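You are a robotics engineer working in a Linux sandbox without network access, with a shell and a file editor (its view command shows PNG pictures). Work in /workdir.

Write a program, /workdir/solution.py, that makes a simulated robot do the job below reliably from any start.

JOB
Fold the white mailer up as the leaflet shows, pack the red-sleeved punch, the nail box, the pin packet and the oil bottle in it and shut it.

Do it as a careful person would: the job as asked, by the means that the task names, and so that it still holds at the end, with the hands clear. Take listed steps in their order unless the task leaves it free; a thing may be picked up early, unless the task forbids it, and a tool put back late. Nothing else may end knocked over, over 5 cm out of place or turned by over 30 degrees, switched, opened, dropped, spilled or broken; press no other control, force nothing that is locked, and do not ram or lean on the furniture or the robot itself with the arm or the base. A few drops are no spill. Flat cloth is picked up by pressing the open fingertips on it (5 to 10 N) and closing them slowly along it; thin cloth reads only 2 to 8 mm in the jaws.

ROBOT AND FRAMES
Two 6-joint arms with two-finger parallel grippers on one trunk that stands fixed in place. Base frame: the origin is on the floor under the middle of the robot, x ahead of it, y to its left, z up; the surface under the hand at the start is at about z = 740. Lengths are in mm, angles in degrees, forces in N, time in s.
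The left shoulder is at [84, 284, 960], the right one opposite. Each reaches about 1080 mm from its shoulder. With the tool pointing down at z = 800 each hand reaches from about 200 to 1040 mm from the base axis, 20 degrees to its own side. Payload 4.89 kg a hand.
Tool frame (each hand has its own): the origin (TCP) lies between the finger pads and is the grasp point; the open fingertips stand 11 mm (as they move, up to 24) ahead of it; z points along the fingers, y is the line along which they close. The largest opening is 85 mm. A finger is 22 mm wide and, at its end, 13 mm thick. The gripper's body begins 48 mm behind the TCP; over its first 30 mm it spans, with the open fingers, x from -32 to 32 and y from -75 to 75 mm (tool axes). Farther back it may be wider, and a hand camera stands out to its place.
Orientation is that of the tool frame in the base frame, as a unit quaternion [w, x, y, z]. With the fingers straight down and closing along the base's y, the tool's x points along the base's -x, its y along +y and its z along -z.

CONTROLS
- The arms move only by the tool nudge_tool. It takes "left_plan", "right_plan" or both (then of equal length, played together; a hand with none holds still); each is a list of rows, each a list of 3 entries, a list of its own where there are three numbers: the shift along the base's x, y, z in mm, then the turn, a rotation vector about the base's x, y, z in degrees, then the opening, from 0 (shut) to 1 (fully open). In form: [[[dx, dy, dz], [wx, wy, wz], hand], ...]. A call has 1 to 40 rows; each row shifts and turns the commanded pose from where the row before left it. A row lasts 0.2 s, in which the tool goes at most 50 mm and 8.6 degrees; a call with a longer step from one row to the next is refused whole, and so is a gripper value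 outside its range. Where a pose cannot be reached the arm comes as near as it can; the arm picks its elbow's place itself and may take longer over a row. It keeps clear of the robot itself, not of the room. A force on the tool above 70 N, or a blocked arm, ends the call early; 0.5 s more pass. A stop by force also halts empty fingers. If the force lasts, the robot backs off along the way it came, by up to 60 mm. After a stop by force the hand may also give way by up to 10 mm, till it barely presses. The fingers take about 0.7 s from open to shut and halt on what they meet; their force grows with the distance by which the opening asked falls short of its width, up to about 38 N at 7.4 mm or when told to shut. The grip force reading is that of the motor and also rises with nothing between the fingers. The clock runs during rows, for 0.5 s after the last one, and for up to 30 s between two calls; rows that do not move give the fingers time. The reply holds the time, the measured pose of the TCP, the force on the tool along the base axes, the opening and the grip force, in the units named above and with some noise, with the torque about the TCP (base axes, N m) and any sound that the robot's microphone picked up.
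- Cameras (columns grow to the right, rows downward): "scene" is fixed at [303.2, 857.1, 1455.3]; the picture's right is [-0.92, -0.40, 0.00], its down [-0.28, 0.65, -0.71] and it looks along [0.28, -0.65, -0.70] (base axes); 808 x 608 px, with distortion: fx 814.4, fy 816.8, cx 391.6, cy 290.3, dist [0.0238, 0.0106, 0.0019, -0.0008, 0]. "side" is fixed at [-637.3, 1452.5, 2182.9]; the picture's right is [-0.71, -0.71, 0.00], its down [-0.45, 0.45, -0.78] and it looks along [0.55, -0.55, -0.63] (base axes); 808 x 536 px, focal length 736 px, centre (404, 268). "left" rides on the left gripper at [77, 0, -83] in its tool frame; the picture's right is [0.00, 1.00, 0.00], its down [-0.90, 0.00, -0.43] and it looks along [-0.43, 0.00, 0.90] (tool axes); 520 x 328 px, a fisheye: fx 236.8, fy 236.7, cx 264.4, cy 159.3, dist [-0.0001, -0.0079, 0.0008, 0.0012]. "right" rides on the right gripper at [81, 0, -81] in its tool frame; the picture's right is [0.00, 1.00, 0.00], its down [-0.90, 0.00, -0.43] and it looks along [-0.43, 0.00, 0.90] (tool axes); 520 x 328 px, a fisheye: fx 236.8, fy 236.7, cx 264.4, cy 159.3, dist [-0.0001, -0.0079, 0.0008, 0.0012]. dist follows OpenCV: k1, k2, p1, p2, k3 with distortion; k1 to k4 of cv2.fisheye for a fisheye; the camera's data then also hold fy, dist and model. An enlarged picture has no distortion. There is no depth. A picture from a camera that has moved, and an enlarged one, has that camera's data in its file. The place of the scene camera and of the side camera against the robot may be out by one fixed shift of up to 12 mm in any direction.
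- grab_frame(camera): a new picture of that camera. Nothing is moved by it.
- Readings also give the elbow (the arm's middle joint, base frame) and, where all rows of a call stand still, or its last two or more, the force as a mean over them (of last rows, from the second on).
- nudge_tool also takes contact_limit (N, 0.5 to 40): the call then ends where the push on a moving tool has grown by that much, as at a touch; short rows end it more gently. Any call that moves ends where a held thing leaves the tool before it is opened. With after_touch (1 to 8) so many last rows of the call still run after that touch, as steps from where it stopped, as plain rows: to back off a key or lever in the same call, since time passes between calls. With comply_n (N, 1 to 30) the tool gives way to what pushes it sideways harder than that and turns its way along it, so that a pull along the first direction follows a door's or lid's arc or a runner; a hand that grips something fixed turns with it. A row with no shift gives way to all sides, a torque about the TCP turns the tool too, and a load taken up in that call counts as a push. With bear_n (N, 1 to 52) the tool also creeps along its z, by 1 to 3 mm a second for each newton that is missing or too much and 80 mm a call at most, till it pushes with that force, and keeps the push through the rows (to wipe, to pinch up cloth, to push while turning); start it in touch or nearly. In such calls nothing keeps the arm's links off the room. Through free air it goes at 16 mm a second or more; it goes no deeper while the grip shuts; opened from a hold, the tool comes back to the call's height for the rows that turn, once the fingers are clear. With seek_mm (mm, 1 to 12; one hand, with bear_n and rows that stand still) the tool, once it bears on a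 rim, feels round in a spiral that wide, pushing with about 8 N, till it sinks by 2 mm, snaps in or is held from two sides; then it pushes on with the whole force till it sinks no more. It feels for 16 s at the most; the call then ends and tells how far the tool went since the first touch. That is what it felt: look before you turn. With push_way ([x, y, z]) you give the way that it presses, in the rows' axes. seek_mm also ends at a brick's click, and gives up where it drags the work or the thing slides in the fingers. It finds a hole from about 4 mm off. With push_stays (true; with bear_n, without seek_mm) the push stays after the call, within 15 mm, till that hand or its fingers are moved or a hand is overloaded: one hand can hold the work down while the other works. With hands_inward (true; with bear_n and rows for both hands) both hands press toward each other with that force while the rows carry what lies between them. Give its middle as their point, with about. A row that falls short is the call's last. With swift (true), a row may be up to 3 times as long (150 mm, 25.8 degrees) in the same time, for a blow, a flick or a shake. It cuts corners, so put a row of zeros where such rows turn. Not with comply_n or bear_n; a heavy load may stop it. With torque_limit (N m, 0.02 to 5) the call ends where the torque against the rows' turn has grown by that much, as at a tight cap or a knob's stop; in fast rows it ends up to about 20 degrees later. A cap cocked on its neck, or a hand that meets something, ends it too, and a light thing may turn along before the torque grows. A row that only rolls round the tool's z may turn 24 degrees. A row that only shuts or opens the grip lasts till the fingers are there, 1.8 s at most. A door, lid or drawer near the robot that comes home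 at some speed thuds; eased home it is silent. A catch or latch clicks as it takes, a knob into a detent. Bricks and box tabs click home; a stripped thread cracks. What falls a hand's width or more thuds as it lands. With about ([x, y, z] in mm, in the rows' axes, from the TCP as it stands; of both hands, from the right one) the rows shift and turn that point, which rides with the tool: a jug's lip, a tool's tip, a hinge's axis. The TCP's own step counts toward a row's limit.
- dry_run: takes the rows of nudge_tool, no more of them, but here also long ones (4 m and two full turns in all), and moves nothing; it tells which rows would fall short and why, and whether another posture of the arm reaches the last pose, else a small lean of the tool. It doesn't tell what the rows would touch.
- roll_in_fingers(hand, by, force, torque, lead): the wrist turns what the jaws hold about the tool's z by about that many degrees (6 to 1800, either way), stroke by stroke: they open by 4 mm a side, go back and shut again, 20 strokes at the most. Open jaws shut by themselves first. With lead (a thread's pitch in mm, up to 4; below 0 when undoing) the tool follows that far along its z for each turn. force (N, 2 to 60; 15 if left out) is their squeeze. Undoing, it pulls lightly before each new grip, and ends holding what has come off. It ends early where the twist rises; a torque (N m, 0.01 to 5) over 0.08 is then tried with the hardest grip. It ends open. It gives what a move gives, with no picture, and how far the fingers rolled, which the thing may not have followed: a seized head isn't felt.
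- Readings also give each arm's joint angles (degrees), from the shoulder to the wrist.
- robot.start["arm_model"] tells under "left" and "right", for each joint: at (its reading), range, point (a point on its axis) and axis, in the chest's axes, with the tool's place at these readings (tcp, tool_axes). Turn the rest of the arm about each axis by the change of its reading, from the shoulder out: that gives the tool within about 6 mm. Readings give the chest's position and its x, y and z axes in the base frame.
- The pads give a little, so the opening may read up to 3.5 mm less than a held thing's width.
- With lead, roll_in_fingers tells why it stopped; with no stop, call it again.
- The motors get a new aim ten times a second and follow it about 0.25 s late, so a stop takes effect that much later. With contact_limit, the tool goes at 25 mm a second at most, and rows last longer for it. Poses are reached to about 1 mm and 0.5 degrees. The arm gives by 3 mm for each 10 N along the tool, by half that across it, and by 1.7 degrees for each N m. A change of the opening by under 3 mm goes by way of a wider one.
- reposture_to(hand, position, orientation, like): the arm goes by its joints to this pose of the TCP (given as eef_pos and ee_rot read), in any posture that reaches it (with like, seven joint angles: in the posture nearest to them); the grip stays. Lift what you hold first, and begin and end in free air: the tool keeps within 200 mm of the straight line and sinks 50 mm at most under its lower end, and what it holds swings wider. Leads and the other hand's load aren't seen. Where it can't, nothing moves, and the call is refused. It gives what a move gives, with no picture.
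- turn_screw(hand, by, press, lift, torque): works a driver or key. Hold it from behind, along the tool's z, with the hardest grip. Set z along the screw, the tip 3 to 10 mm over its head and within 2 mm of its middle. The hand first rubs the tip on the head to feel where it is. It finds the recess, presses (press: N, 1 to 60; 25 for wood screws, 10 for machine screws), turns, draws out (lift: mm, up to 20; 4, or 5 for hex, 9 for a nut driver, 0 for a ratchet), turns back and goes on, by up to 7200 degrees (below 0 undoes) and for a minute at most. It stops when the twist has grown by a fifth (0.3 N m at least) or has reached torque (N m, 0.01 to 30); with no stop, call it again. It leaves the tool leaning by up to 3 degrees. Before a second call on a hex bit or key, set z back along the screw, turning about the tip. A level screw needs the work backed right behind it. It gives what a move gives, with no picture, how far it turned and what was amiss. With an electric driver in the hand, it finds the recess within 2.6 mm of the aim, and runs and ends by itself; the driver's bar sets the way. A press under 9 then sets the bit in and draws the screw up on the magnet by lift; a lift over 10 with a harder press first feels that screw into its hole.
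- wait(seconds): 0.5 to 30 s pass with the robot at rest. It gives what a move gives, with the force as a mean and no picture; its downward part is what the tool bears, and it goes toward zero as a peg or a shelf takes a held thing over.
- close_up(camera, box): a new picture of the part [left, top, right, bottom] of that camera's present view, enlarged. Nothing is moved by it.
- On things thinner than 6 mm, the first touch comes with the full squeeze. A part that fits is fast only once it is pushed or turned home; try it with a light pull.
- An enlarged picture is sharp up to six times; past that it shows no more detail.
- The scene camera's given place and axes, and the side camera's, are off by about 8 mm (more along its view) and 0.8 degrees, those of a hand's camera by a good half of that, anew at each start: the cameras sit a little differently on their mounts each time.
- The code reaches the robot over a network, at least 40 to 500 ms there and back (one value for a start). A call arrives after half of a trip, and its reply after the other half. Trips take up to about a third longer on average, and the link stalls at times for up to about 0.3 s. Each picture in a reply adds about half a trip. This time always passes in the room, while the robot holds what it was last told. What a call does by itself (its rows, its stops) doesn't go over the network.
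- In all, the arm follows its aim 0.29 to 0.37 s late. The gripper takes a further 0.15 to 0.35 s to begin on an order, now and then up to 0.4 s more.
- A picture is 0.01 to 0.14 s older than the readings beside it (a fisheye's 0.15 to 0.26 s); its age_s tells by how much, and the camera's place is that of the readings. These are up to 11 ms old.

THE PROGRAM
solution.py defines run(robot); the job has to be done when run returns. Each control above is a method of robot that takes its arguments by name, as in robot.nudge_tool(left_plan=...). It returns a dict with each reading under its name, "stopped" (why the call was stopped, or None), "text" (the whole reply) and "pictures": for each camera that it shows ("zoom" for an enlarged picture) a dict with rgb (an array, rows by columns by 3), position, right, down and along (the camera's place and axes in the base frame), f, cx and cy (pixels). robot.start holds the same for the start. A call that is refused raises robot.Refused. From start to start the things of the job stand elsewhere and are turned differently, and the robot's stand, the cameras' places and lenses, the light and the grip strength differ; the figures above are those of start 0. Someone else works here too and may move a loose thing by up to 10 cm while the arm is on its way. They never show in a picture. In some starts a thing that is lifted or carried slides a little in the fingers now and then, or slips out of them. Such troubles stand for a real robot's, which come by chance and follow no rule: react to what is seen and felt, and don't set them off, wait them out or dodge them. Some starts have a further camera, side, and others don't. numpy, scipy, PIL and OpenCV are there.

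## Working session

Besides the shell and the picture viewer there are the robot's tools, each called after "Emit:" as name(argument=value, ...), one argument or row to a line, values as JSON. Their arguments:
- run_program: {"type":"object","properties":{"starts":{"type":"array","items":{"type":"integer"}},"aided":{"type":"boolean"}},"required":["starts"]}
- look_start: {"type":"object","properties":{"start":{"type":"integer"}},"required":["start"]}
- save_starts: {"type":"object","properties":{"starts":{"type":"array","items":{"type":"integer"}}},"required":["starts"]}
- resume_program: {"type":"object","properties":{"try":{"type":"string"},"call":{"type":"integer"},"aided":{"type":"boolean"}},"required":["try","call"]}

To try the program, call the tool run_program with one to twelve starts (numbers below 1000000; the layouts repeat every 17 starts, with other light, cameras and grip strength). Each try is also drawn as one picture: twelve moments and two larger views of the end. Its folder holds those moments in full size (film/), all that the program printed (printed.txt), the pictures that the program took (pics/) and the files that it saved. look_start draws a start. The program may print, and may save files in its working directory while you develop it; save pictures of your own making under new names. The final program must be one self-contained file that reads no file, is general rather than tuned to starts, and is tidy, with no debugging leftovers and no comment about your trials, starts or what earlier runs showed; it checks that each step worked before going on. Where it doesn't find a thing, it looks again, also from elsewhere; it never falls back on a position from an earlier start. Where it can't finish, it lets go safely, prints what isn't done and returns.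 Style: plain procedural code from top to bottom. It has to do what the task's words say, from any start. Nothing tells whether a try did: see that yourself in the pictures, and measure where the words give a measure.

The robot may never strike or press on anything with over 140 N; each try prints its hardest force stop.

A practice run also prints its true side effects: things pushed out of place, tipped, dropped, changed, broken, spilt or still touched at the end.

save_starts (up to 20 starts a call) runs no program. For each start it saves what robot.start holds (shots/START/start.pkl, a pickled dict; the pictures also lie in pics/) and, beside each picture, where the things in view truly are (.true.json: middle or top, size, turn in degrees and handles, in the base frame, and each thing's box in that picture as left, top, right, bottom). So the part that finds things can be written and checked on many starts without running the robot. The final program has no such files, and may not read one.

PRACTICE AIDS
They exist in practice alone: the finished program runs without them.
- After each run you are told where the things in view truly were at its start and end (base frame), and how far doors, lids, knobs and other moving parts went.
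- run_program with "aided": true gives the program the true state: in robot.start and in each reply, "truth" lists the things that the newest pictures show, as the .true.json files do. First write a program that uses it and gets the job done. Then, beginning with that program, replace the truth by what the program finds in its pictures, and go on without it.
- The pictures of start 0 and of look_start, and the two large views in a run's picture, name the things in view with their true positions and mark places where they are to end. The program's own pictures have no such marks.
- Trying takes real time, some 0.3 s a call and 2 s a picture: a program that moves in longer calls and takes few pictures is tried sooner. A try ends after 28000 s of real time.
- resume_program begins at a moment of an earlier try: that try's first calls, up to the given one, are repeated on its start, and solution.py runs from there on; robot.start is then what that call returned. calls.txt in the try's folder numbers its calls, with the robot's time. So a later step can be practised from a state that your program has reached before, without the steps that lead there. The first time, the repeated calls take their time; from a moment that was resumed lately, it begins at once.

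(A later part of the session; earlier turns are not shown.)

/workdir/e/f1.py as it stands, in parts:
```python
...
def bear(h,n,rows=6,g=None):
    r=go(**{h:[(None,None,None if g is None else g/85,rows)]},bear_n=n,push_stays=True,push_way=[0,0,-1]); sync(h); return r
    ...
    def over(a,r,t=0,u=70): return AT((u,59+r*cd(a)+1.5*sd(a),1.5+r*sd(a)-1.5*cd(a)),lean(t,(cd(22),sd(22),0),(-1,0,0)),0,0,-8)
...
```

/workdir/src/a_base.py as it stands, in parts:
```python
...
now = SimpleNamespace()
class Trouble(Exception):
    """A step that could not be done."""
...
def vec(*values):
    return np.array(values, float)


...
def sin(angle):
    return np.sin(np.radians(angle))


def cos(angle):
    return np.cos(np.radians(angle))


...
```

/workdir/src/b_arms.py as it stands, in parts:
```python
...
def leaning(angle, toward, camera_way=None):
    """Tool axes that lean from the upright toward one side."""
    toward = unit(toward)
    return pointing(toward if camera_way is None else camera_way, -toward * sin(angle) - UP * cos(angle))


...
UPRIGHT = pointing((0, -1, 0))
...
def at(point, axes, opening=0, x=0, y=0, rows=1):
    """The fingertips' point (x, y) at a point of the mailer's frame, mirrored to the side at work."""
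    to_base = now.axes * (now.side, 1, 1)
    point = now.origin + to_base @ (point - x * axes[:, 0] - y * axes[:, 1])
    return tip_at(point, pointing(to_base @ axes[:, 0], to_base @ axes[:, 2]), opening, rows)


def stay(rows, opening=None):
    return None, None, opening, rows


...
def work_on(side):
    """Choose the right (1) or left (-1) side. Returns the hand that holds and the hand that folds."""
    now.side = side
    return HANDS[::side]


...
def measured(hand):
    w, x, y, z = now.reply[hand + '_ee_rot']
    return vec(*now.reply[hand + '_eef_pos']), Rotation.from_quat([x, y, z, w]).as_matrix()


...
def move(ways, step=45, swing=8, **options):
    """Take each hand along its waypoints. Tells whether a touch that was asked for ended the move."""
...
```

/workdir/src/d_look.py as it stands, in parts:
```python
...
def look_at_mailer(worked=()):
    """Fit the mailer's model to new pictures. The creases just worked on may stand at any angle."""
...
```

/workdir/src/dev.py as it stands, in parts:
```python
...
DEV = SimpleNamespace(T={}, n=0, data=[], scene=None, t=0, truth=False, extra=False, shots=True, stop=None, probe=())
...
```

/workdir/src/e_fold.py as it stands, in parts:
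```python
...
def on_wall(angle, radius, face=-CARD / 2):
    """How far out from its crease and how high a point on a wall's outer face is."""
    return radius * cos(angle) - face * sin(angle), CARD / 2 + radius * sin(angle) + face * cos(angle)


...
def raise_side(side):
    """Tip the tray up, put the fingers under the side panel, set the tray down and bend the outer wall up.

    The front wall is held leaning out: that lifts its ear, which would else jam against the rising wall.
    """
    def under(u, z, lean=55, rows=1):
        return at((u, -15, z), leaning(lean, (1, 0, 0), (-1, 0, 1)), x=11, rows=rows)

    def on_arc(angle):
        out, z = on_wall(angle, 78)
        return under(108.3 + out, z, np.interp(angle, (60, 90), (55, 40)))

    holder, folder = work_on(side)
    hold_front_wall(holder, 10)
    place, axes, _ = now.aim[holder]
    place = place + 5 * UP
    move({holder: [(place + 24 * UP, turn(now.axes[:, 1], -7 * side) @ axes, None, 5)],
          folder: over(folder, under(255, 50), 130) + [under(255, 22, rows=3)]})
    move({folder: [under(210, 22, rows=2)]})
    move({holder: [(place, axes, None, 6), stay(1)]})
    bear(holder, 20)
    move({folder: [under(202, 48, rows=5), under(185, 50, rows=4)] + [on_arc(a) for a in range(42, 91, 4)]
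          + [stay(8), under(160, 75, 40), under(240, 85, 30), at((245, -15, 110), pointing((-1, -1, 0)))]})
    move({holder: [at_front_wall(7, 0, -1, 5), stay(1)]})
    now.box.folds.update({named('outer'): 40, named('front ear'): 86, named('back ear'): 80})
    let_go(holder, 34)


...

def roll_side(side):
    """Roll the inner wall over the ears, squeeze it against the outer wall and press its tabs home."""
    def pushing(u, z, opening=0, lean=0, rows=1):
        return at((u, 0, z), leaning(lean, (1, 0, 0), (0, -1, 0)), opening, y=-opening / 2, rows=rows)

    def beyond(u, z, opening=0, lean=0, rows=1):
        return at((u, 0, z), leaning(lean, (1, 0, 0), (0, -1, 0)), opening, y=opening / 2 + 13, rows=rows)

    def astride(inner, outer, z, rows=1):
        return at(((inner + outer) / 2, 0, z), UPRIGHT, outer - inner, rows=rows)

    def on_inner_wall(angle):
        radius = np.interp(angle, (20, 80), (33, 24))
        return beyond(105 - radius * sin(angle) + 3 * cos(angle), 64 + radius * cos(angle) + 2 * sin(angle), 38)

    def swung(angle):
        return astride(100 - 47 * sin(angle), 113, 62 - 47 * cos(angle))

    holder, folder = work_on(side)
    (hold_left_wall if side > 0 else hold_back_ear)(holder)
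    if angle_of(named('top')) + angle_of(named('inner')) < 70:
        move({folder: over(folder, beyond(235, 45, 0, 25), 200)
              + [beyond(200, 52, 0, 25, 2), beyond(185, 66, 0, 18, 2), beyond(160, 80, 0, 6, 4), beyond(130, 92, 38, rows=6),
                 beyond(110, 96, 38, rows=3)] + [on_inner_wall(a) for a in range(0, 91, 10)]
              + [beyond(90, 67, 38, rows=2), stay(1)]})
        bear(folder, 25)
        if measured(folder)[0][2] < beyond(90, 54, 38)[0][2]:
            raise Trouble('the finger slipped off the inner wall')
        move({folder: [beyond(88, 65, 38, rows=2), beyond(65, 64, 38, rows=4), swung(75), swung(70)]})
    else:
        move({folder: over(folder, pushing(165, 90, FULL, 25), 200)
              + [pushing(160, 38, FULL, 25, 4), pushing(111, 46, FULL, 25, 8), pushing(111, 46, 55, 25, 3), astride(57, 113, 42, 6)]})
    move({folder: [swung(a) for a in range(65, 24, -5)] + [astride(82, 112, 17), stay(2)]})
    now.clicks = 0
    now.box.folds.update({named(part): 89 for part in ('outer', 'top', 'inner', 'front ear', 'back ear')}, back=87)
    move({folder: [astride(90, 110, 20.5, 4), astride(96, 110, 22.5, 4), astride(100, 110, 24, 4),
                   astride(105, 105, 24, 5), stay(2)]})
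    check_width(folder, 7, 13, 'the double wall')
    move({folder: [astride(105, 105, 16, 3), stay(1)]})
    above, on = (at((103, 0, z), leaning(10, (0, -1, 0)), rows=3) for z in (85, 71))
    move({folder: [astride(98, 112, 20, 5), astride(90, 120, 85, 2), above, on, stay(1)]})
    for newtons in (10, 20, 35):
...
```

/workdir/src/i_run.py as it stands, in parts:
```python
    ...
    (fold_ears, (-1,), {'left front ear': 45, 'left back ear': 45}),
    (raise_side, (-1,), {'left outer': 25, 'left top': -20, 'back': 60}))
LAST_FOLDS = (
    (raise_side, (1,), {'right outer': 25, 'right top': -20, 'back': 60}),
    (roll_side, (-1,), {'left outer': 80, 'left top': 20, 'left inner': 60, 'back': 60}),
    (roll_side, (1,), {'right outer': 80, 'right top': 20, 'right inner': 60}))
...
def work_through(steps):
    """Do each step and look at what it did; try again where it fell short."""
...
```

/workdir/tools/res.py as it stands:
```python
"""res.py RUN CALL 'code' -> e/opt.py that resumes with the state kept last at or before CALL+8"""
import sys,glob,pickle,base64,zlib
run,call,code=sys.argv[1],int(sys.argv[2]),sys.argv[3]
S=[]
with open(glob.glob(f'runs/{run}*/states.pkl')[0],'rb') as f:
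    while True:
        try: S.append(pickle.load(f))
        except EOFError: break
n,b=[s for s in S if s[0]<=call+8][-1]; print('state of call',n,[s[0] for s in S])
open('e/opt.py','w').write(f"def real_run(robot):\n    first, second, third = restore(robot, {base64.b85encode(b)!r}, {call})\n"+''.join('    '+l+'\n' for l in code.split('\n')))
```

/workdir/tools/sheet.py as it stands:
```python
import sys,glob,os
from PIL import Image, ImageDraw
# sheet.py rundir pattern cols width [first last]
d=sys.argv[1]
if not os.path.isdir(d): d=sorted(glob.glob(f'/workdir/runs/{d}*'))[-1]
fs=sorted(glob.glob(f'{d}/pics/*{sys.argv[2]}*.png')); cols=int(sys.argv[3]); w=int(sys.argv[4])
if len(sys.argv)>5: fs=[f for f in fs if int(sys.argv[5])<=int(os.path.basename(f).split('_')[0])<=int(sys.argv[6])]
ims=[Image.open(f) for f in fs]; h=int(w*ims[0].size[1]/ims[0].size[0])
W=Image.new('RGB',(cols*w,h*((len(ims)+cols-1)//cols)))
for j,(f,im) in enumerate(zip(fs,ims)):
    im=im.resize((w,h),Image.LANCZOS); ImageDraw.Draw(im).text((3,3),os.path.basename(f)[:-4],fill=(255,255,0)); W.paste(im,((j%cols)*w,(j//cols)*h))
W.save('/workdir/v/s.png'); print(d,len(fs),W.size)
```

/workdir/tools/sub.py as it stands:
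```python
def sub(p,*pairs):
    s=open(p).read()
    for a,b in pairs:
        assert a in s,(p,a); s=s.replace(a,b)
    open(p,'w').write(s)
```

View /workdir/v/s.png

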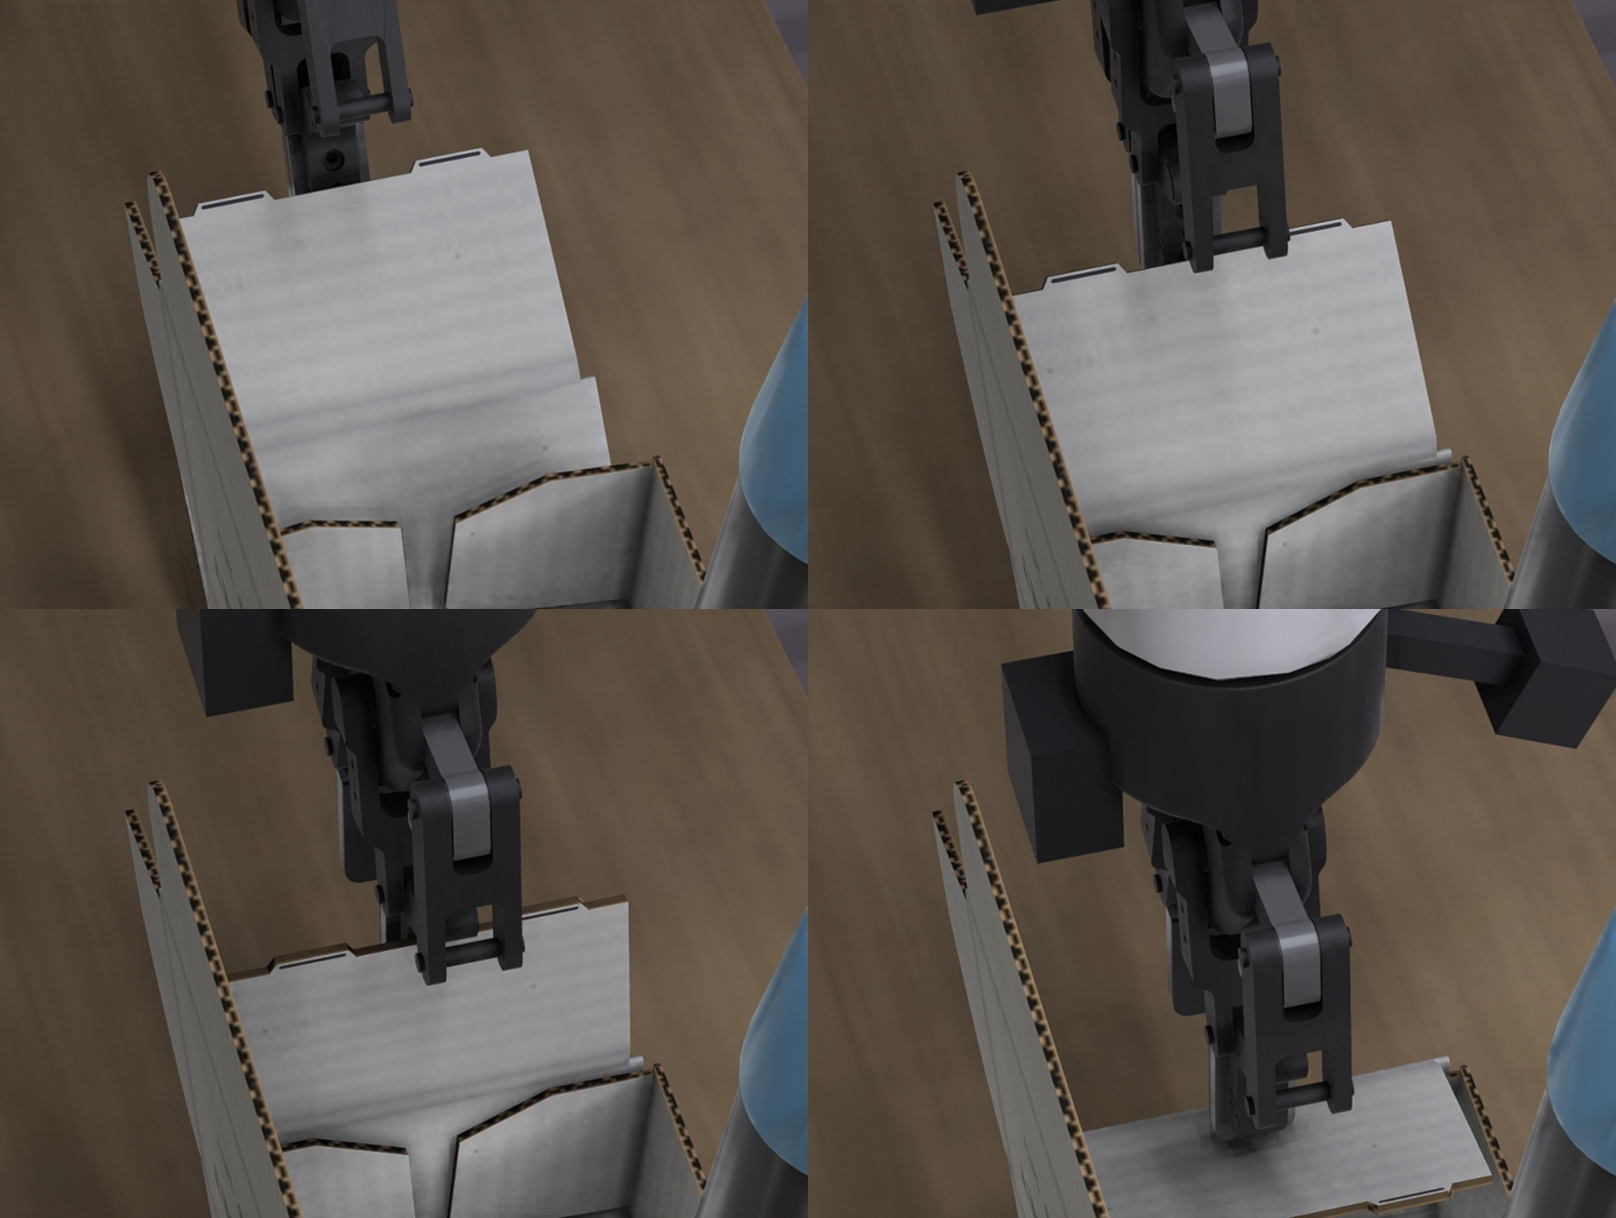

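```bash
cd /workdir && cat tools/sub.py && cp -r src /tmp/src_069 && python3 - <<'E'
import sys; sys.path.insert(0,'tools')
from sub import sub
s=open('src/e_fold.py').read()
a=s.index('def roll_side'); b=s.index("    now.clicks = 0")
new='''def roll_side(side):
    """Roll the inner wall over the ears, squeeze it against the outer wall and press its tabs home.

    The hand leans far out, so that a fingertip and not the finger's side meets the panel. That finger
    bends the wall's top just above its crease while the other one keeps the outer wall up.
    """
    def pushing(u, z, opening, lean, rows=1):
        return at((u, 0, z), leaning(lean, (1, 0, 0), (0, -1, 0)), opening, y=-opening / 2, rows=rows)

    def astride(inner, outer, z, rows=1):
        return at(((inner + outer) / 2, 0, z), UPRIGHT, outer - inner, rows=rows)

    def swung(angle):
        return astride(100 - 47 * sin(angle), 113, 62 - 47 * cos(angle))

    holder, folder = work_on(side)
    (hold_left_wall if side > 0 else hold_back_ear)(holder)
    move({folder: over(folder, pushing(270, 50, 38, 35), 200)
          + [pushing(258, 25, 38, 40, 2), pushing(208, 41, 38, 50, 4), pushing(183, 50, 38, 50, 3)]})
    move({folder: [pushing(122, 48, 38, 50, 12), pushing(113, 50, 38, 25, 6), astride(103, 141, 67, 5), stay(1)]})
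    bear(folder, 25)
    if measured(folder)[0][2] < astride(103, 141, 54)[0][2]:
        raise Trouble('the finger slipped off the inner wall')
    move({folder: [astride(101, 139, 65, 2), pushing(148, 42, 55, 25, 4), pushing(111, 46, 55, 25, 6), astride(57, 113, 42, 6)]})
    move({folder: [swung(a) for a in range(65, 24, -5)] + [astride(82, 112, 17), stay(2)]})
'''
s=s[:a]+new+s[b:]
open('src/e_fold.py','w').write(s)
sub('src/e_fold.py',("out, z = on_wall(angle, 78)\n        return under(108.3","out, z = on_wall(angle, np.interp(angle, (48, 68), (105, 78)))\n        return under(108.3"),
 ("[under(202, 48, rows=5), under(185, 50, rows=4)] + [on_arc(a) for a in range(42, 91, 4)]","[on_arc(a) for a in range(15, 91, 3)]"))
sub('src/i_run.py',("'left outer': 25","'left outer': 32"),("'right outer': 25","'right outer': 32"))
E
cat > /tmp/c.txt <<'E'
look_at_mailer()
def pushing(u, z, opening, lean, rows=1):
    return at((u, 0, z), leaning(lean, (1, 0, 0), (0, -1, 0)), opening, y=-opening / 2, rows=rows)
DEV.probe = [vec(140, 0, 75, 130)]
work_through(LAST_FOLDS[2:])
E
python3 tools/res.py 069_start4 160 "$(cat /tmp/c.txt)"; ./mk2 src/dev.py e/opt.py; cat tools/plan.py | head -50
```

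```text
def sub(p,*pairs):
    s=open(p).read()
    for a,b in pairs:
        assert a in s,(p,a); s=s.replace(a,b)
    open(p,'w').write(s)
state of call 162 [36, 46, 64, 78, 90, 102, 117, 128, 143, 162, 177, 193]
1667 solution.py
"""offline make_room on saved surveys: tools/plan.py [run substrings]"""
import sys
exec(open('tools/ev.py').read().split("if __name__")[0])
def load(f):
    S=stream(f); V=[]; out=None
    for r in S:
        if r['kind']=='calibrate': V=[]
        if r['kind']=='view': V.append(r)
        if r['kind']=='map' and len(V)>=10: out=(V[-10:],r)
    L=[x for x in S if x['kind']=='look']
    if not out or not L: return False
    V,r=out; vars(now).update(wood={},mount=L[0]['mount'],calibrated=True,held={},rehearsal=None,side=1,clicks=0)
    views=[prepare(v['hand'],v['pic']) for v in V]
    now.box=SimpleNamespace(**r['box']); set_frame(now.box.origin,heading(now.box.axes[:,0]))
    now.things={n:spot_thing(n,views) for n in THINGS}; map_table(views)
    now.aim={h:(vec(*STATIONS[1][h][:3]),rolled(0),FULL) for h in HANDS}
    now.reply={h+k:v for h in HANDS for k,v in (('_eef_pos',[0,0,1100]),('_ee_rot',[0,0,1,0]),('_width',85),('_contact_force',[0,0,0]))}
    return True
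if __name__=='__main__':
  for f in sorted(glob.glob('runs/05[15]*/data.pkl')+glob.glob('runs/06[7-9]*/data.pkl')+glob.glob('runs/07*/data.pkl')):
    if len(sys.argv)>1 and not any(a in f for a in sys.argv[1:]): continue
    if not load(f): continue
    out=[]
    def shift_thing(name,c,w): now.things[name].centre=vec(*c[:2],now.things[name].centre[2]); now.things[name].way=w; out.append(f'{name[:3]}>{c[0]:.0f},{c[1]:.0f}')
    cw=clear_the_way; TR=[]
    def clear_the_way(t): TR.extend(t); cw(t)
    t=time.time(); P=make_room(); clear_the_way=cw
    field=field_of(raised(now.fixed, footprint('punch', now.things['punch']), 38)); s=''
    for tr in TR:
        s+=' |'
        for h,(p,a,o) in tr.hands.items():
            m,r,st=hand_balls(h,p,a,o); c=gap(field,m)-r; i=np.unravel_index(c.argmin(),c.shape); s+=f' {h[0]}{c.min():.0f}'+(f'(b{i[1]} {m[i][0]:.0f},{m[i][1]:.0f},{m[i][2]-740:.0f})' if c.min()<12 else '')+(f' strain{st.max():.0f}' if st.max()>1 else '')
        s+=f' m{gap(field,tr.mailer).min():.0f}'
    print(f.split('/')[1],'back',CELLS[now.inland>0][:,0].max(),*[f'{p[0]:.0f},{p[1]:.0f}' for p in P],*out,s,f'{time.time()-t:.0f}s')
```

Emit:
resume_program(
  try="069_start4",
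  call=160,
  aided=true,
)

```text
start 4: the program ran to its end; ended at 553 s after 40 calls; force stops 0; side effects: none; picture: runs/071_start4/film.png
truly, at the start (base frame, mm): white mailer middle [575.0, -139.0, 741.0], turned -86.0 degrees; red-sleeved punch middle [576.0, -459.0, 762.0], turned -48.0 degrees; white mailer inside top [579.0, -139.0, 743.0], turned -86.0 degrees; nail box middle [560.0, 330.0, 751.0], turned -100.0 degrees; pin packet middle [723.0, 122.0, 749.0], turned 125.0 degrees; oil bottle middle [718.0, 273.0, 749.0], turned 101.0 degrees; white mailer right front ear middle [497.0, -277.0, 741.0], turned to -0.0 degrees (shut 90.0, open 0.0); white mailer front wall middle [486.0, -146.0, 741.0], turned to 0.0 degrees (shut 90.0, open 0.0); white mailer right outer wall middle [586.0, -278.0, 741.0], turned to -0.0 degrees (shut 90.0, open 0.0); white mailer right wall top middle [589.0, -312.0, 741.0], turned to 0.0 degrees (shut 90.0, open 0.0); white mailer right inner wall middle [591.0, -345.0, 741.0], turned to 0.0 degrees (shut 90.0, open 0.0); white mailer right back ear middle [673.0, -263.0, 741.0], turned to 0.0 degrees (shut 90.0, open 0.0); white mailer left inner wall middle [559.0, 66.0, 741.0], turned to 0.0 degrees (shut 90.0, open 0.0); white mailer back wall middle [665.0, -132.0, 741.0], turned to -0.0 degrees (shut 90.0, open 0.0); white mailer left front ear middle [477.0, -16.0, 741.0], turned to -0.0 degrees (shut 90.0, open 0.0); white mailer left wall top middle [562.0, 33.0, 741.0], turned to 0.0 degrees (shut 90.0, open 0.0)
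truly, at the end (base frame, mm): white mailer middle [583.0, 21.0, 741.0], turned -92.0 degrees; red-sleeved punch middle [576.0, -459.0, 762.0], turned -48.0 degrees; white mailer inside top [587.0, 20.0, 743.0], turned -92.0 degrees; nail box middle [563.0, 390.0, 751.0], turned -180.0 degrees; pin packet middle [654.0, 346.0, 749.0], turned 120.0 degrees; oil bottle middle [718.0, 273.0, 749.0], turned 101.0 degrees; white mailer right lid wing middle [645.0, -101.0, 861.0], turned to 0.2 degrees (shut 90.0, open 0.0); white mailer left lid wing middle [654.0, 138.0, 861.0], turned to 0.1 degrees (shut 90.0, open 0.0); white mailer tuck flap middle [654.0, 18.0, 944.0], turned to 0.9 degrees (shut 90.0, open 0.0); white mailer right wall top middle [580.0, -85.0, 803.0], turned to 89.6 degrees (shut 90.0, open 0.0); white mailer left wall top middle [587.0, 126.0, 803.0], turned to 85.9 degrees (shut 90.0, open 0.0); white mailer lid middle [650.0, 18.0, 860.0], turned to 0.4 degrees (shut 90.0, open 0.0); white mailer right front ear middle [545.0, -83.0, 773.0], turned to 89.5 degrees (shut 90.0, open 0.0); white mailer left front ear middle [552.0, 127.0, 773.0], turned to 89.5 degrees (shut 90.0, open 0.0); white mailer right outer wall middle [579.0, -88.0, 772.0], turned to 89.5 degrees (shut 90.0, open 0.0); white mailer right inner wall middle [580.0, -81.0, 773.0], turned to 89.8 degrees (shut 90.0, open 0.0)
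truly, parts that move: white mailer right front ear turns from 90 (shut) to 0 (open) degrees: -0 at the start, -0 to -0 on the way, -0 at the end; white mailer front wall turns from 90 (shut) to 0 (open) degrees: 0 at the start, 0 to 0 on the way, 0 at the end; white mailer right outer wall turns from 90 (shut) to 0 (open) degrees: -0 at the start, -0 to -0 on the way, -0 at the end; white mailer right wall top turns from 90 (shut) to 0 (open) degrees: 0 at the start, 0 to 0 on the way, 0 at the end; white mailer right inner wall turns from 90 (shut) to 0 (open) degrees: 0 at the start, 0 to 0 on the way, 0 at the end; white mailer right back ear turns from 90 (shut) to 0 (open) degrees: 0 at the start, 0 to 0 on the way, 0 at the end; white mailer left inner wall turns from 90 (shut) to 0 (open) degrees: 0 at the start, 0 to 0 on the way, 0 at the end; white mailer back wall turns from 90 (shut) to 0 (open) degrees: -0 at the start, -0 to -0 on the way, -0 at the end
```

```bash
cd /workdir && ./tr 071 160 200 220; ./lg 071 200; python3 tools/sheet.py 071_start4 zoom 4 400 ; python3 tools/plan.py
```

```text
164 hold_left_wall:904<roll_side:944<attempt:311 |L -107,-15,85 w34.1 F1,0,-0 M-2,0,1 y-92 t0 fr85 ba86 lfe90 lo90 lt85 li94
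165 feel_along:256<hold_left_wall:905<roll_side:944 |L -107,-7,51 w34.1 F0,0,0 M-2,0,1 y-92 t0 fr85 ba86 lfe90 lo90 lt85 li94 rfe86
166 hold_left_wall:906<roll_side:944<attempt:311 |L -107,1,21 w9.5 F0,1,1 M0,-1,2 y-92 t0 fr85 ba86 lfe90 lo90 lt85 li95 rfe86
167 bear:262<hold_left_wall:908<roll_side:944 |L -107,1,21 w9.5 F-2,-5,22 M0,-1,1 y-92 t0 fr85 ba86 lfe90 lo90 lt85 li95 rfe86
168 roll_side:945<attempt:311 |l -107,1,21 w9.5 F-3,-5,20 |R 172,-2,66 w38.2 F1,-1,-0 M0,0,2 y-92 t0 lfe90 lo90 lt85 li95 rfe86 rbe86 ro63 ri-2
169 roll_side:947<attempt:311 |l -107,1,21 w9.5 F-3,-6,19 |R 124,-2,68 w38.2 F0,0,4 M0,0,1 y-92 t0 lfe90 lo90 lt85 li95 rfe88 rbe89 ro82 rt76 ri8
170 bear:262<roll_side:948<attempt:311 |l -107,2,21 w9.5 F-1,-4,20 |R 120,-2,60 w40.7 F-7,-5,22 M0,0,1 y-92 t0 lfe90 lo90 lt86 li95 rfe88 rbe88 ro80 rt94 ri9
171 roll_side:951<attempt:311 |l -105,1,20 w9.5 F-1,-3,21 |R 88,-1,40 w56.7 F-1,1,2 M0,0,1 y-92 t0 lfe90 lo90 lt86 li95 rfe90 rbe90 ro90 rt98 ri20
172 roll_side:952<attempt:311 |l -105,2,20 w9.5 F-2,-3,19 |R 99,-1,15 w30.1 F-2,1,1 M0,0,1 y-92 t0 lfe90 lo90 lt86 li95 rfe90 rbe90 ro90 rt98 ri61
173 roll_side:955<attempt:311 |l -104,1,19 w9.5 F1,-1,19 |R 106,-2,20 w9.4 F-1,0,-2 M1,1,4 y-92 t1 lfe90 lo90 lt86 li94 rfe90 rbe90 ro90 rt71 ri109
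174 roll_side:958<attempt:311 |l -104,1,19 w9.5 F2,-1,17 |R 106,0,16 w9.4 F4,-1,8 M1,1,1 y-92 t0 lfe90 lo90 lt86 li94 rfe90 rbe90 ro90 rt71 ri109
175 roll_side:960<attempt:311 |l -105,1,19 w9.5 F3,1,17 |R 104,-1,70 w0.0 F0,-1,-1 M1,1,2 y-92 t0 lfe90 lo90 lt86 li94 rfe90 rbe90 ro90 rt78 ri101
176 bear:262<roll_side:963<attempt:311 |l -104,1,19 w9.5 F0,-2,18 |R 103,0,65 w0.0 F1,0,10 M1,1,1 y-92 t0 lfe90 lo90 lt86 li94 rfe90 rbe90 ro90 rt81 ri98
177 bear:262<roll_side:963<attempt:311 |l -104,1,19 w9.5 F-1,-2,22 |R 103,0,64 w0.0 F0,-2,19 M1,1,1 y-92 t0 lfe90 lo90 lt86 li94 rfe90 rbe90 ro90 rt91 ri90
178 roll_side:964<attempt:311 |l -105,1,19 w9.5 F2,0,18 |R 104,-1,81 w0.0 F0,1,-1 M1,1,2 y-92 t0 lfe90 lo90 lt86 li94 rfe90 rbe90 ro90 rt90 ri90
179 let_go:286<roll_side:965<attempt:311 |L -106,1,120 w14.3 F1,-1,-0 |r 104,-1,81 w0.0 F0,0,-1 M0,0,1 y-92 t0 lo90 lt86 li93 rfe90 rbe90 ro90 rt90 ri90
071_start4 16:42
163 499s look at 583,21 -92.2 err 1.6,-0.1,-0.8 -0.2  [0.96 0.7]
176 544s    * bear:262<roll_side:963<attempt:311  heard: click, click
182 553s look at 583,20 -92.1 err 0.7,0.4,-0.6 -0.1 ro=91/90 rt=89/90 ri=89/90 [0.94 0.7]
/workdir/runs/071_start4 17 (1600, 1505)
051_start12 back 990.0 540,-40 540,0 590,0 oil>655,210 nai>460,345  | l105 r67 m25 | l143 r27 m130 | l104 r82 m188 7s
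055_start7 back 990.0 570,-20 560,30 590,30 nai>475,330 pin>685,240 oil>640,330  | l60 r28 m62 | l130 r27 m73 | l106 r82 m151 6s
067_start0 back 985.0 570,50 580,170 590,30 oil>520,465 pin>460,330 nai>655,345  | l31 r28 m41 | l105 r20 m41 | l44 r59 m84 7s
068_start3 back 985.0 570,-20 590,30 590,30 oil>670,270 pin>460,225  | l76 r32 m27 | l152 r19 m73 | l86 r77 m139 6s
068_start5 back 1040.0 570,-20 550,60 590,30 nai>520,405  | l140 r32 m60 | l201 r22 m60 | l152 r113 m245 6s
069_start11 back 935.0 520,-20 510,30 590,30 oil>430,345 nai>595,300 pin>685,345  | l83 r32 m27 | l163 r25 m91 | l64 r27 m172 5s
069_start16 back 935.0 510,-10 500,10 590,10 pin>580,300 nai>415,360  | l96 r28 m26 | l173 r25 m75 | l70 r27 m189 5s
069_start2 back 985.0 570,40 570,160 590,30 nai>640,360 oil>460,315 pin>490,420  | l37 r32 m28 | l140 r21 m28 | l63 r56 m100 6s
069_start4 back 985.0 570,-20 570,20 590,20 nai>565,390 pin>655,345  | l88 r32 m32 | l159 r26 m120 | l116 r77 m172 6s
069_start6 back 1035.0 550,60 540,100 590,30 oil>580,450  | l150 r25 m71 | l260 r30 m71 | l146 r57 m181 7s
069_start9 back 1035.0 570,-20 570,-20 590,-20 nai>565,390 pin>670,255  | l131 r31 m91 | l224 r35 m91 | l145 r70 m168 7s
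```

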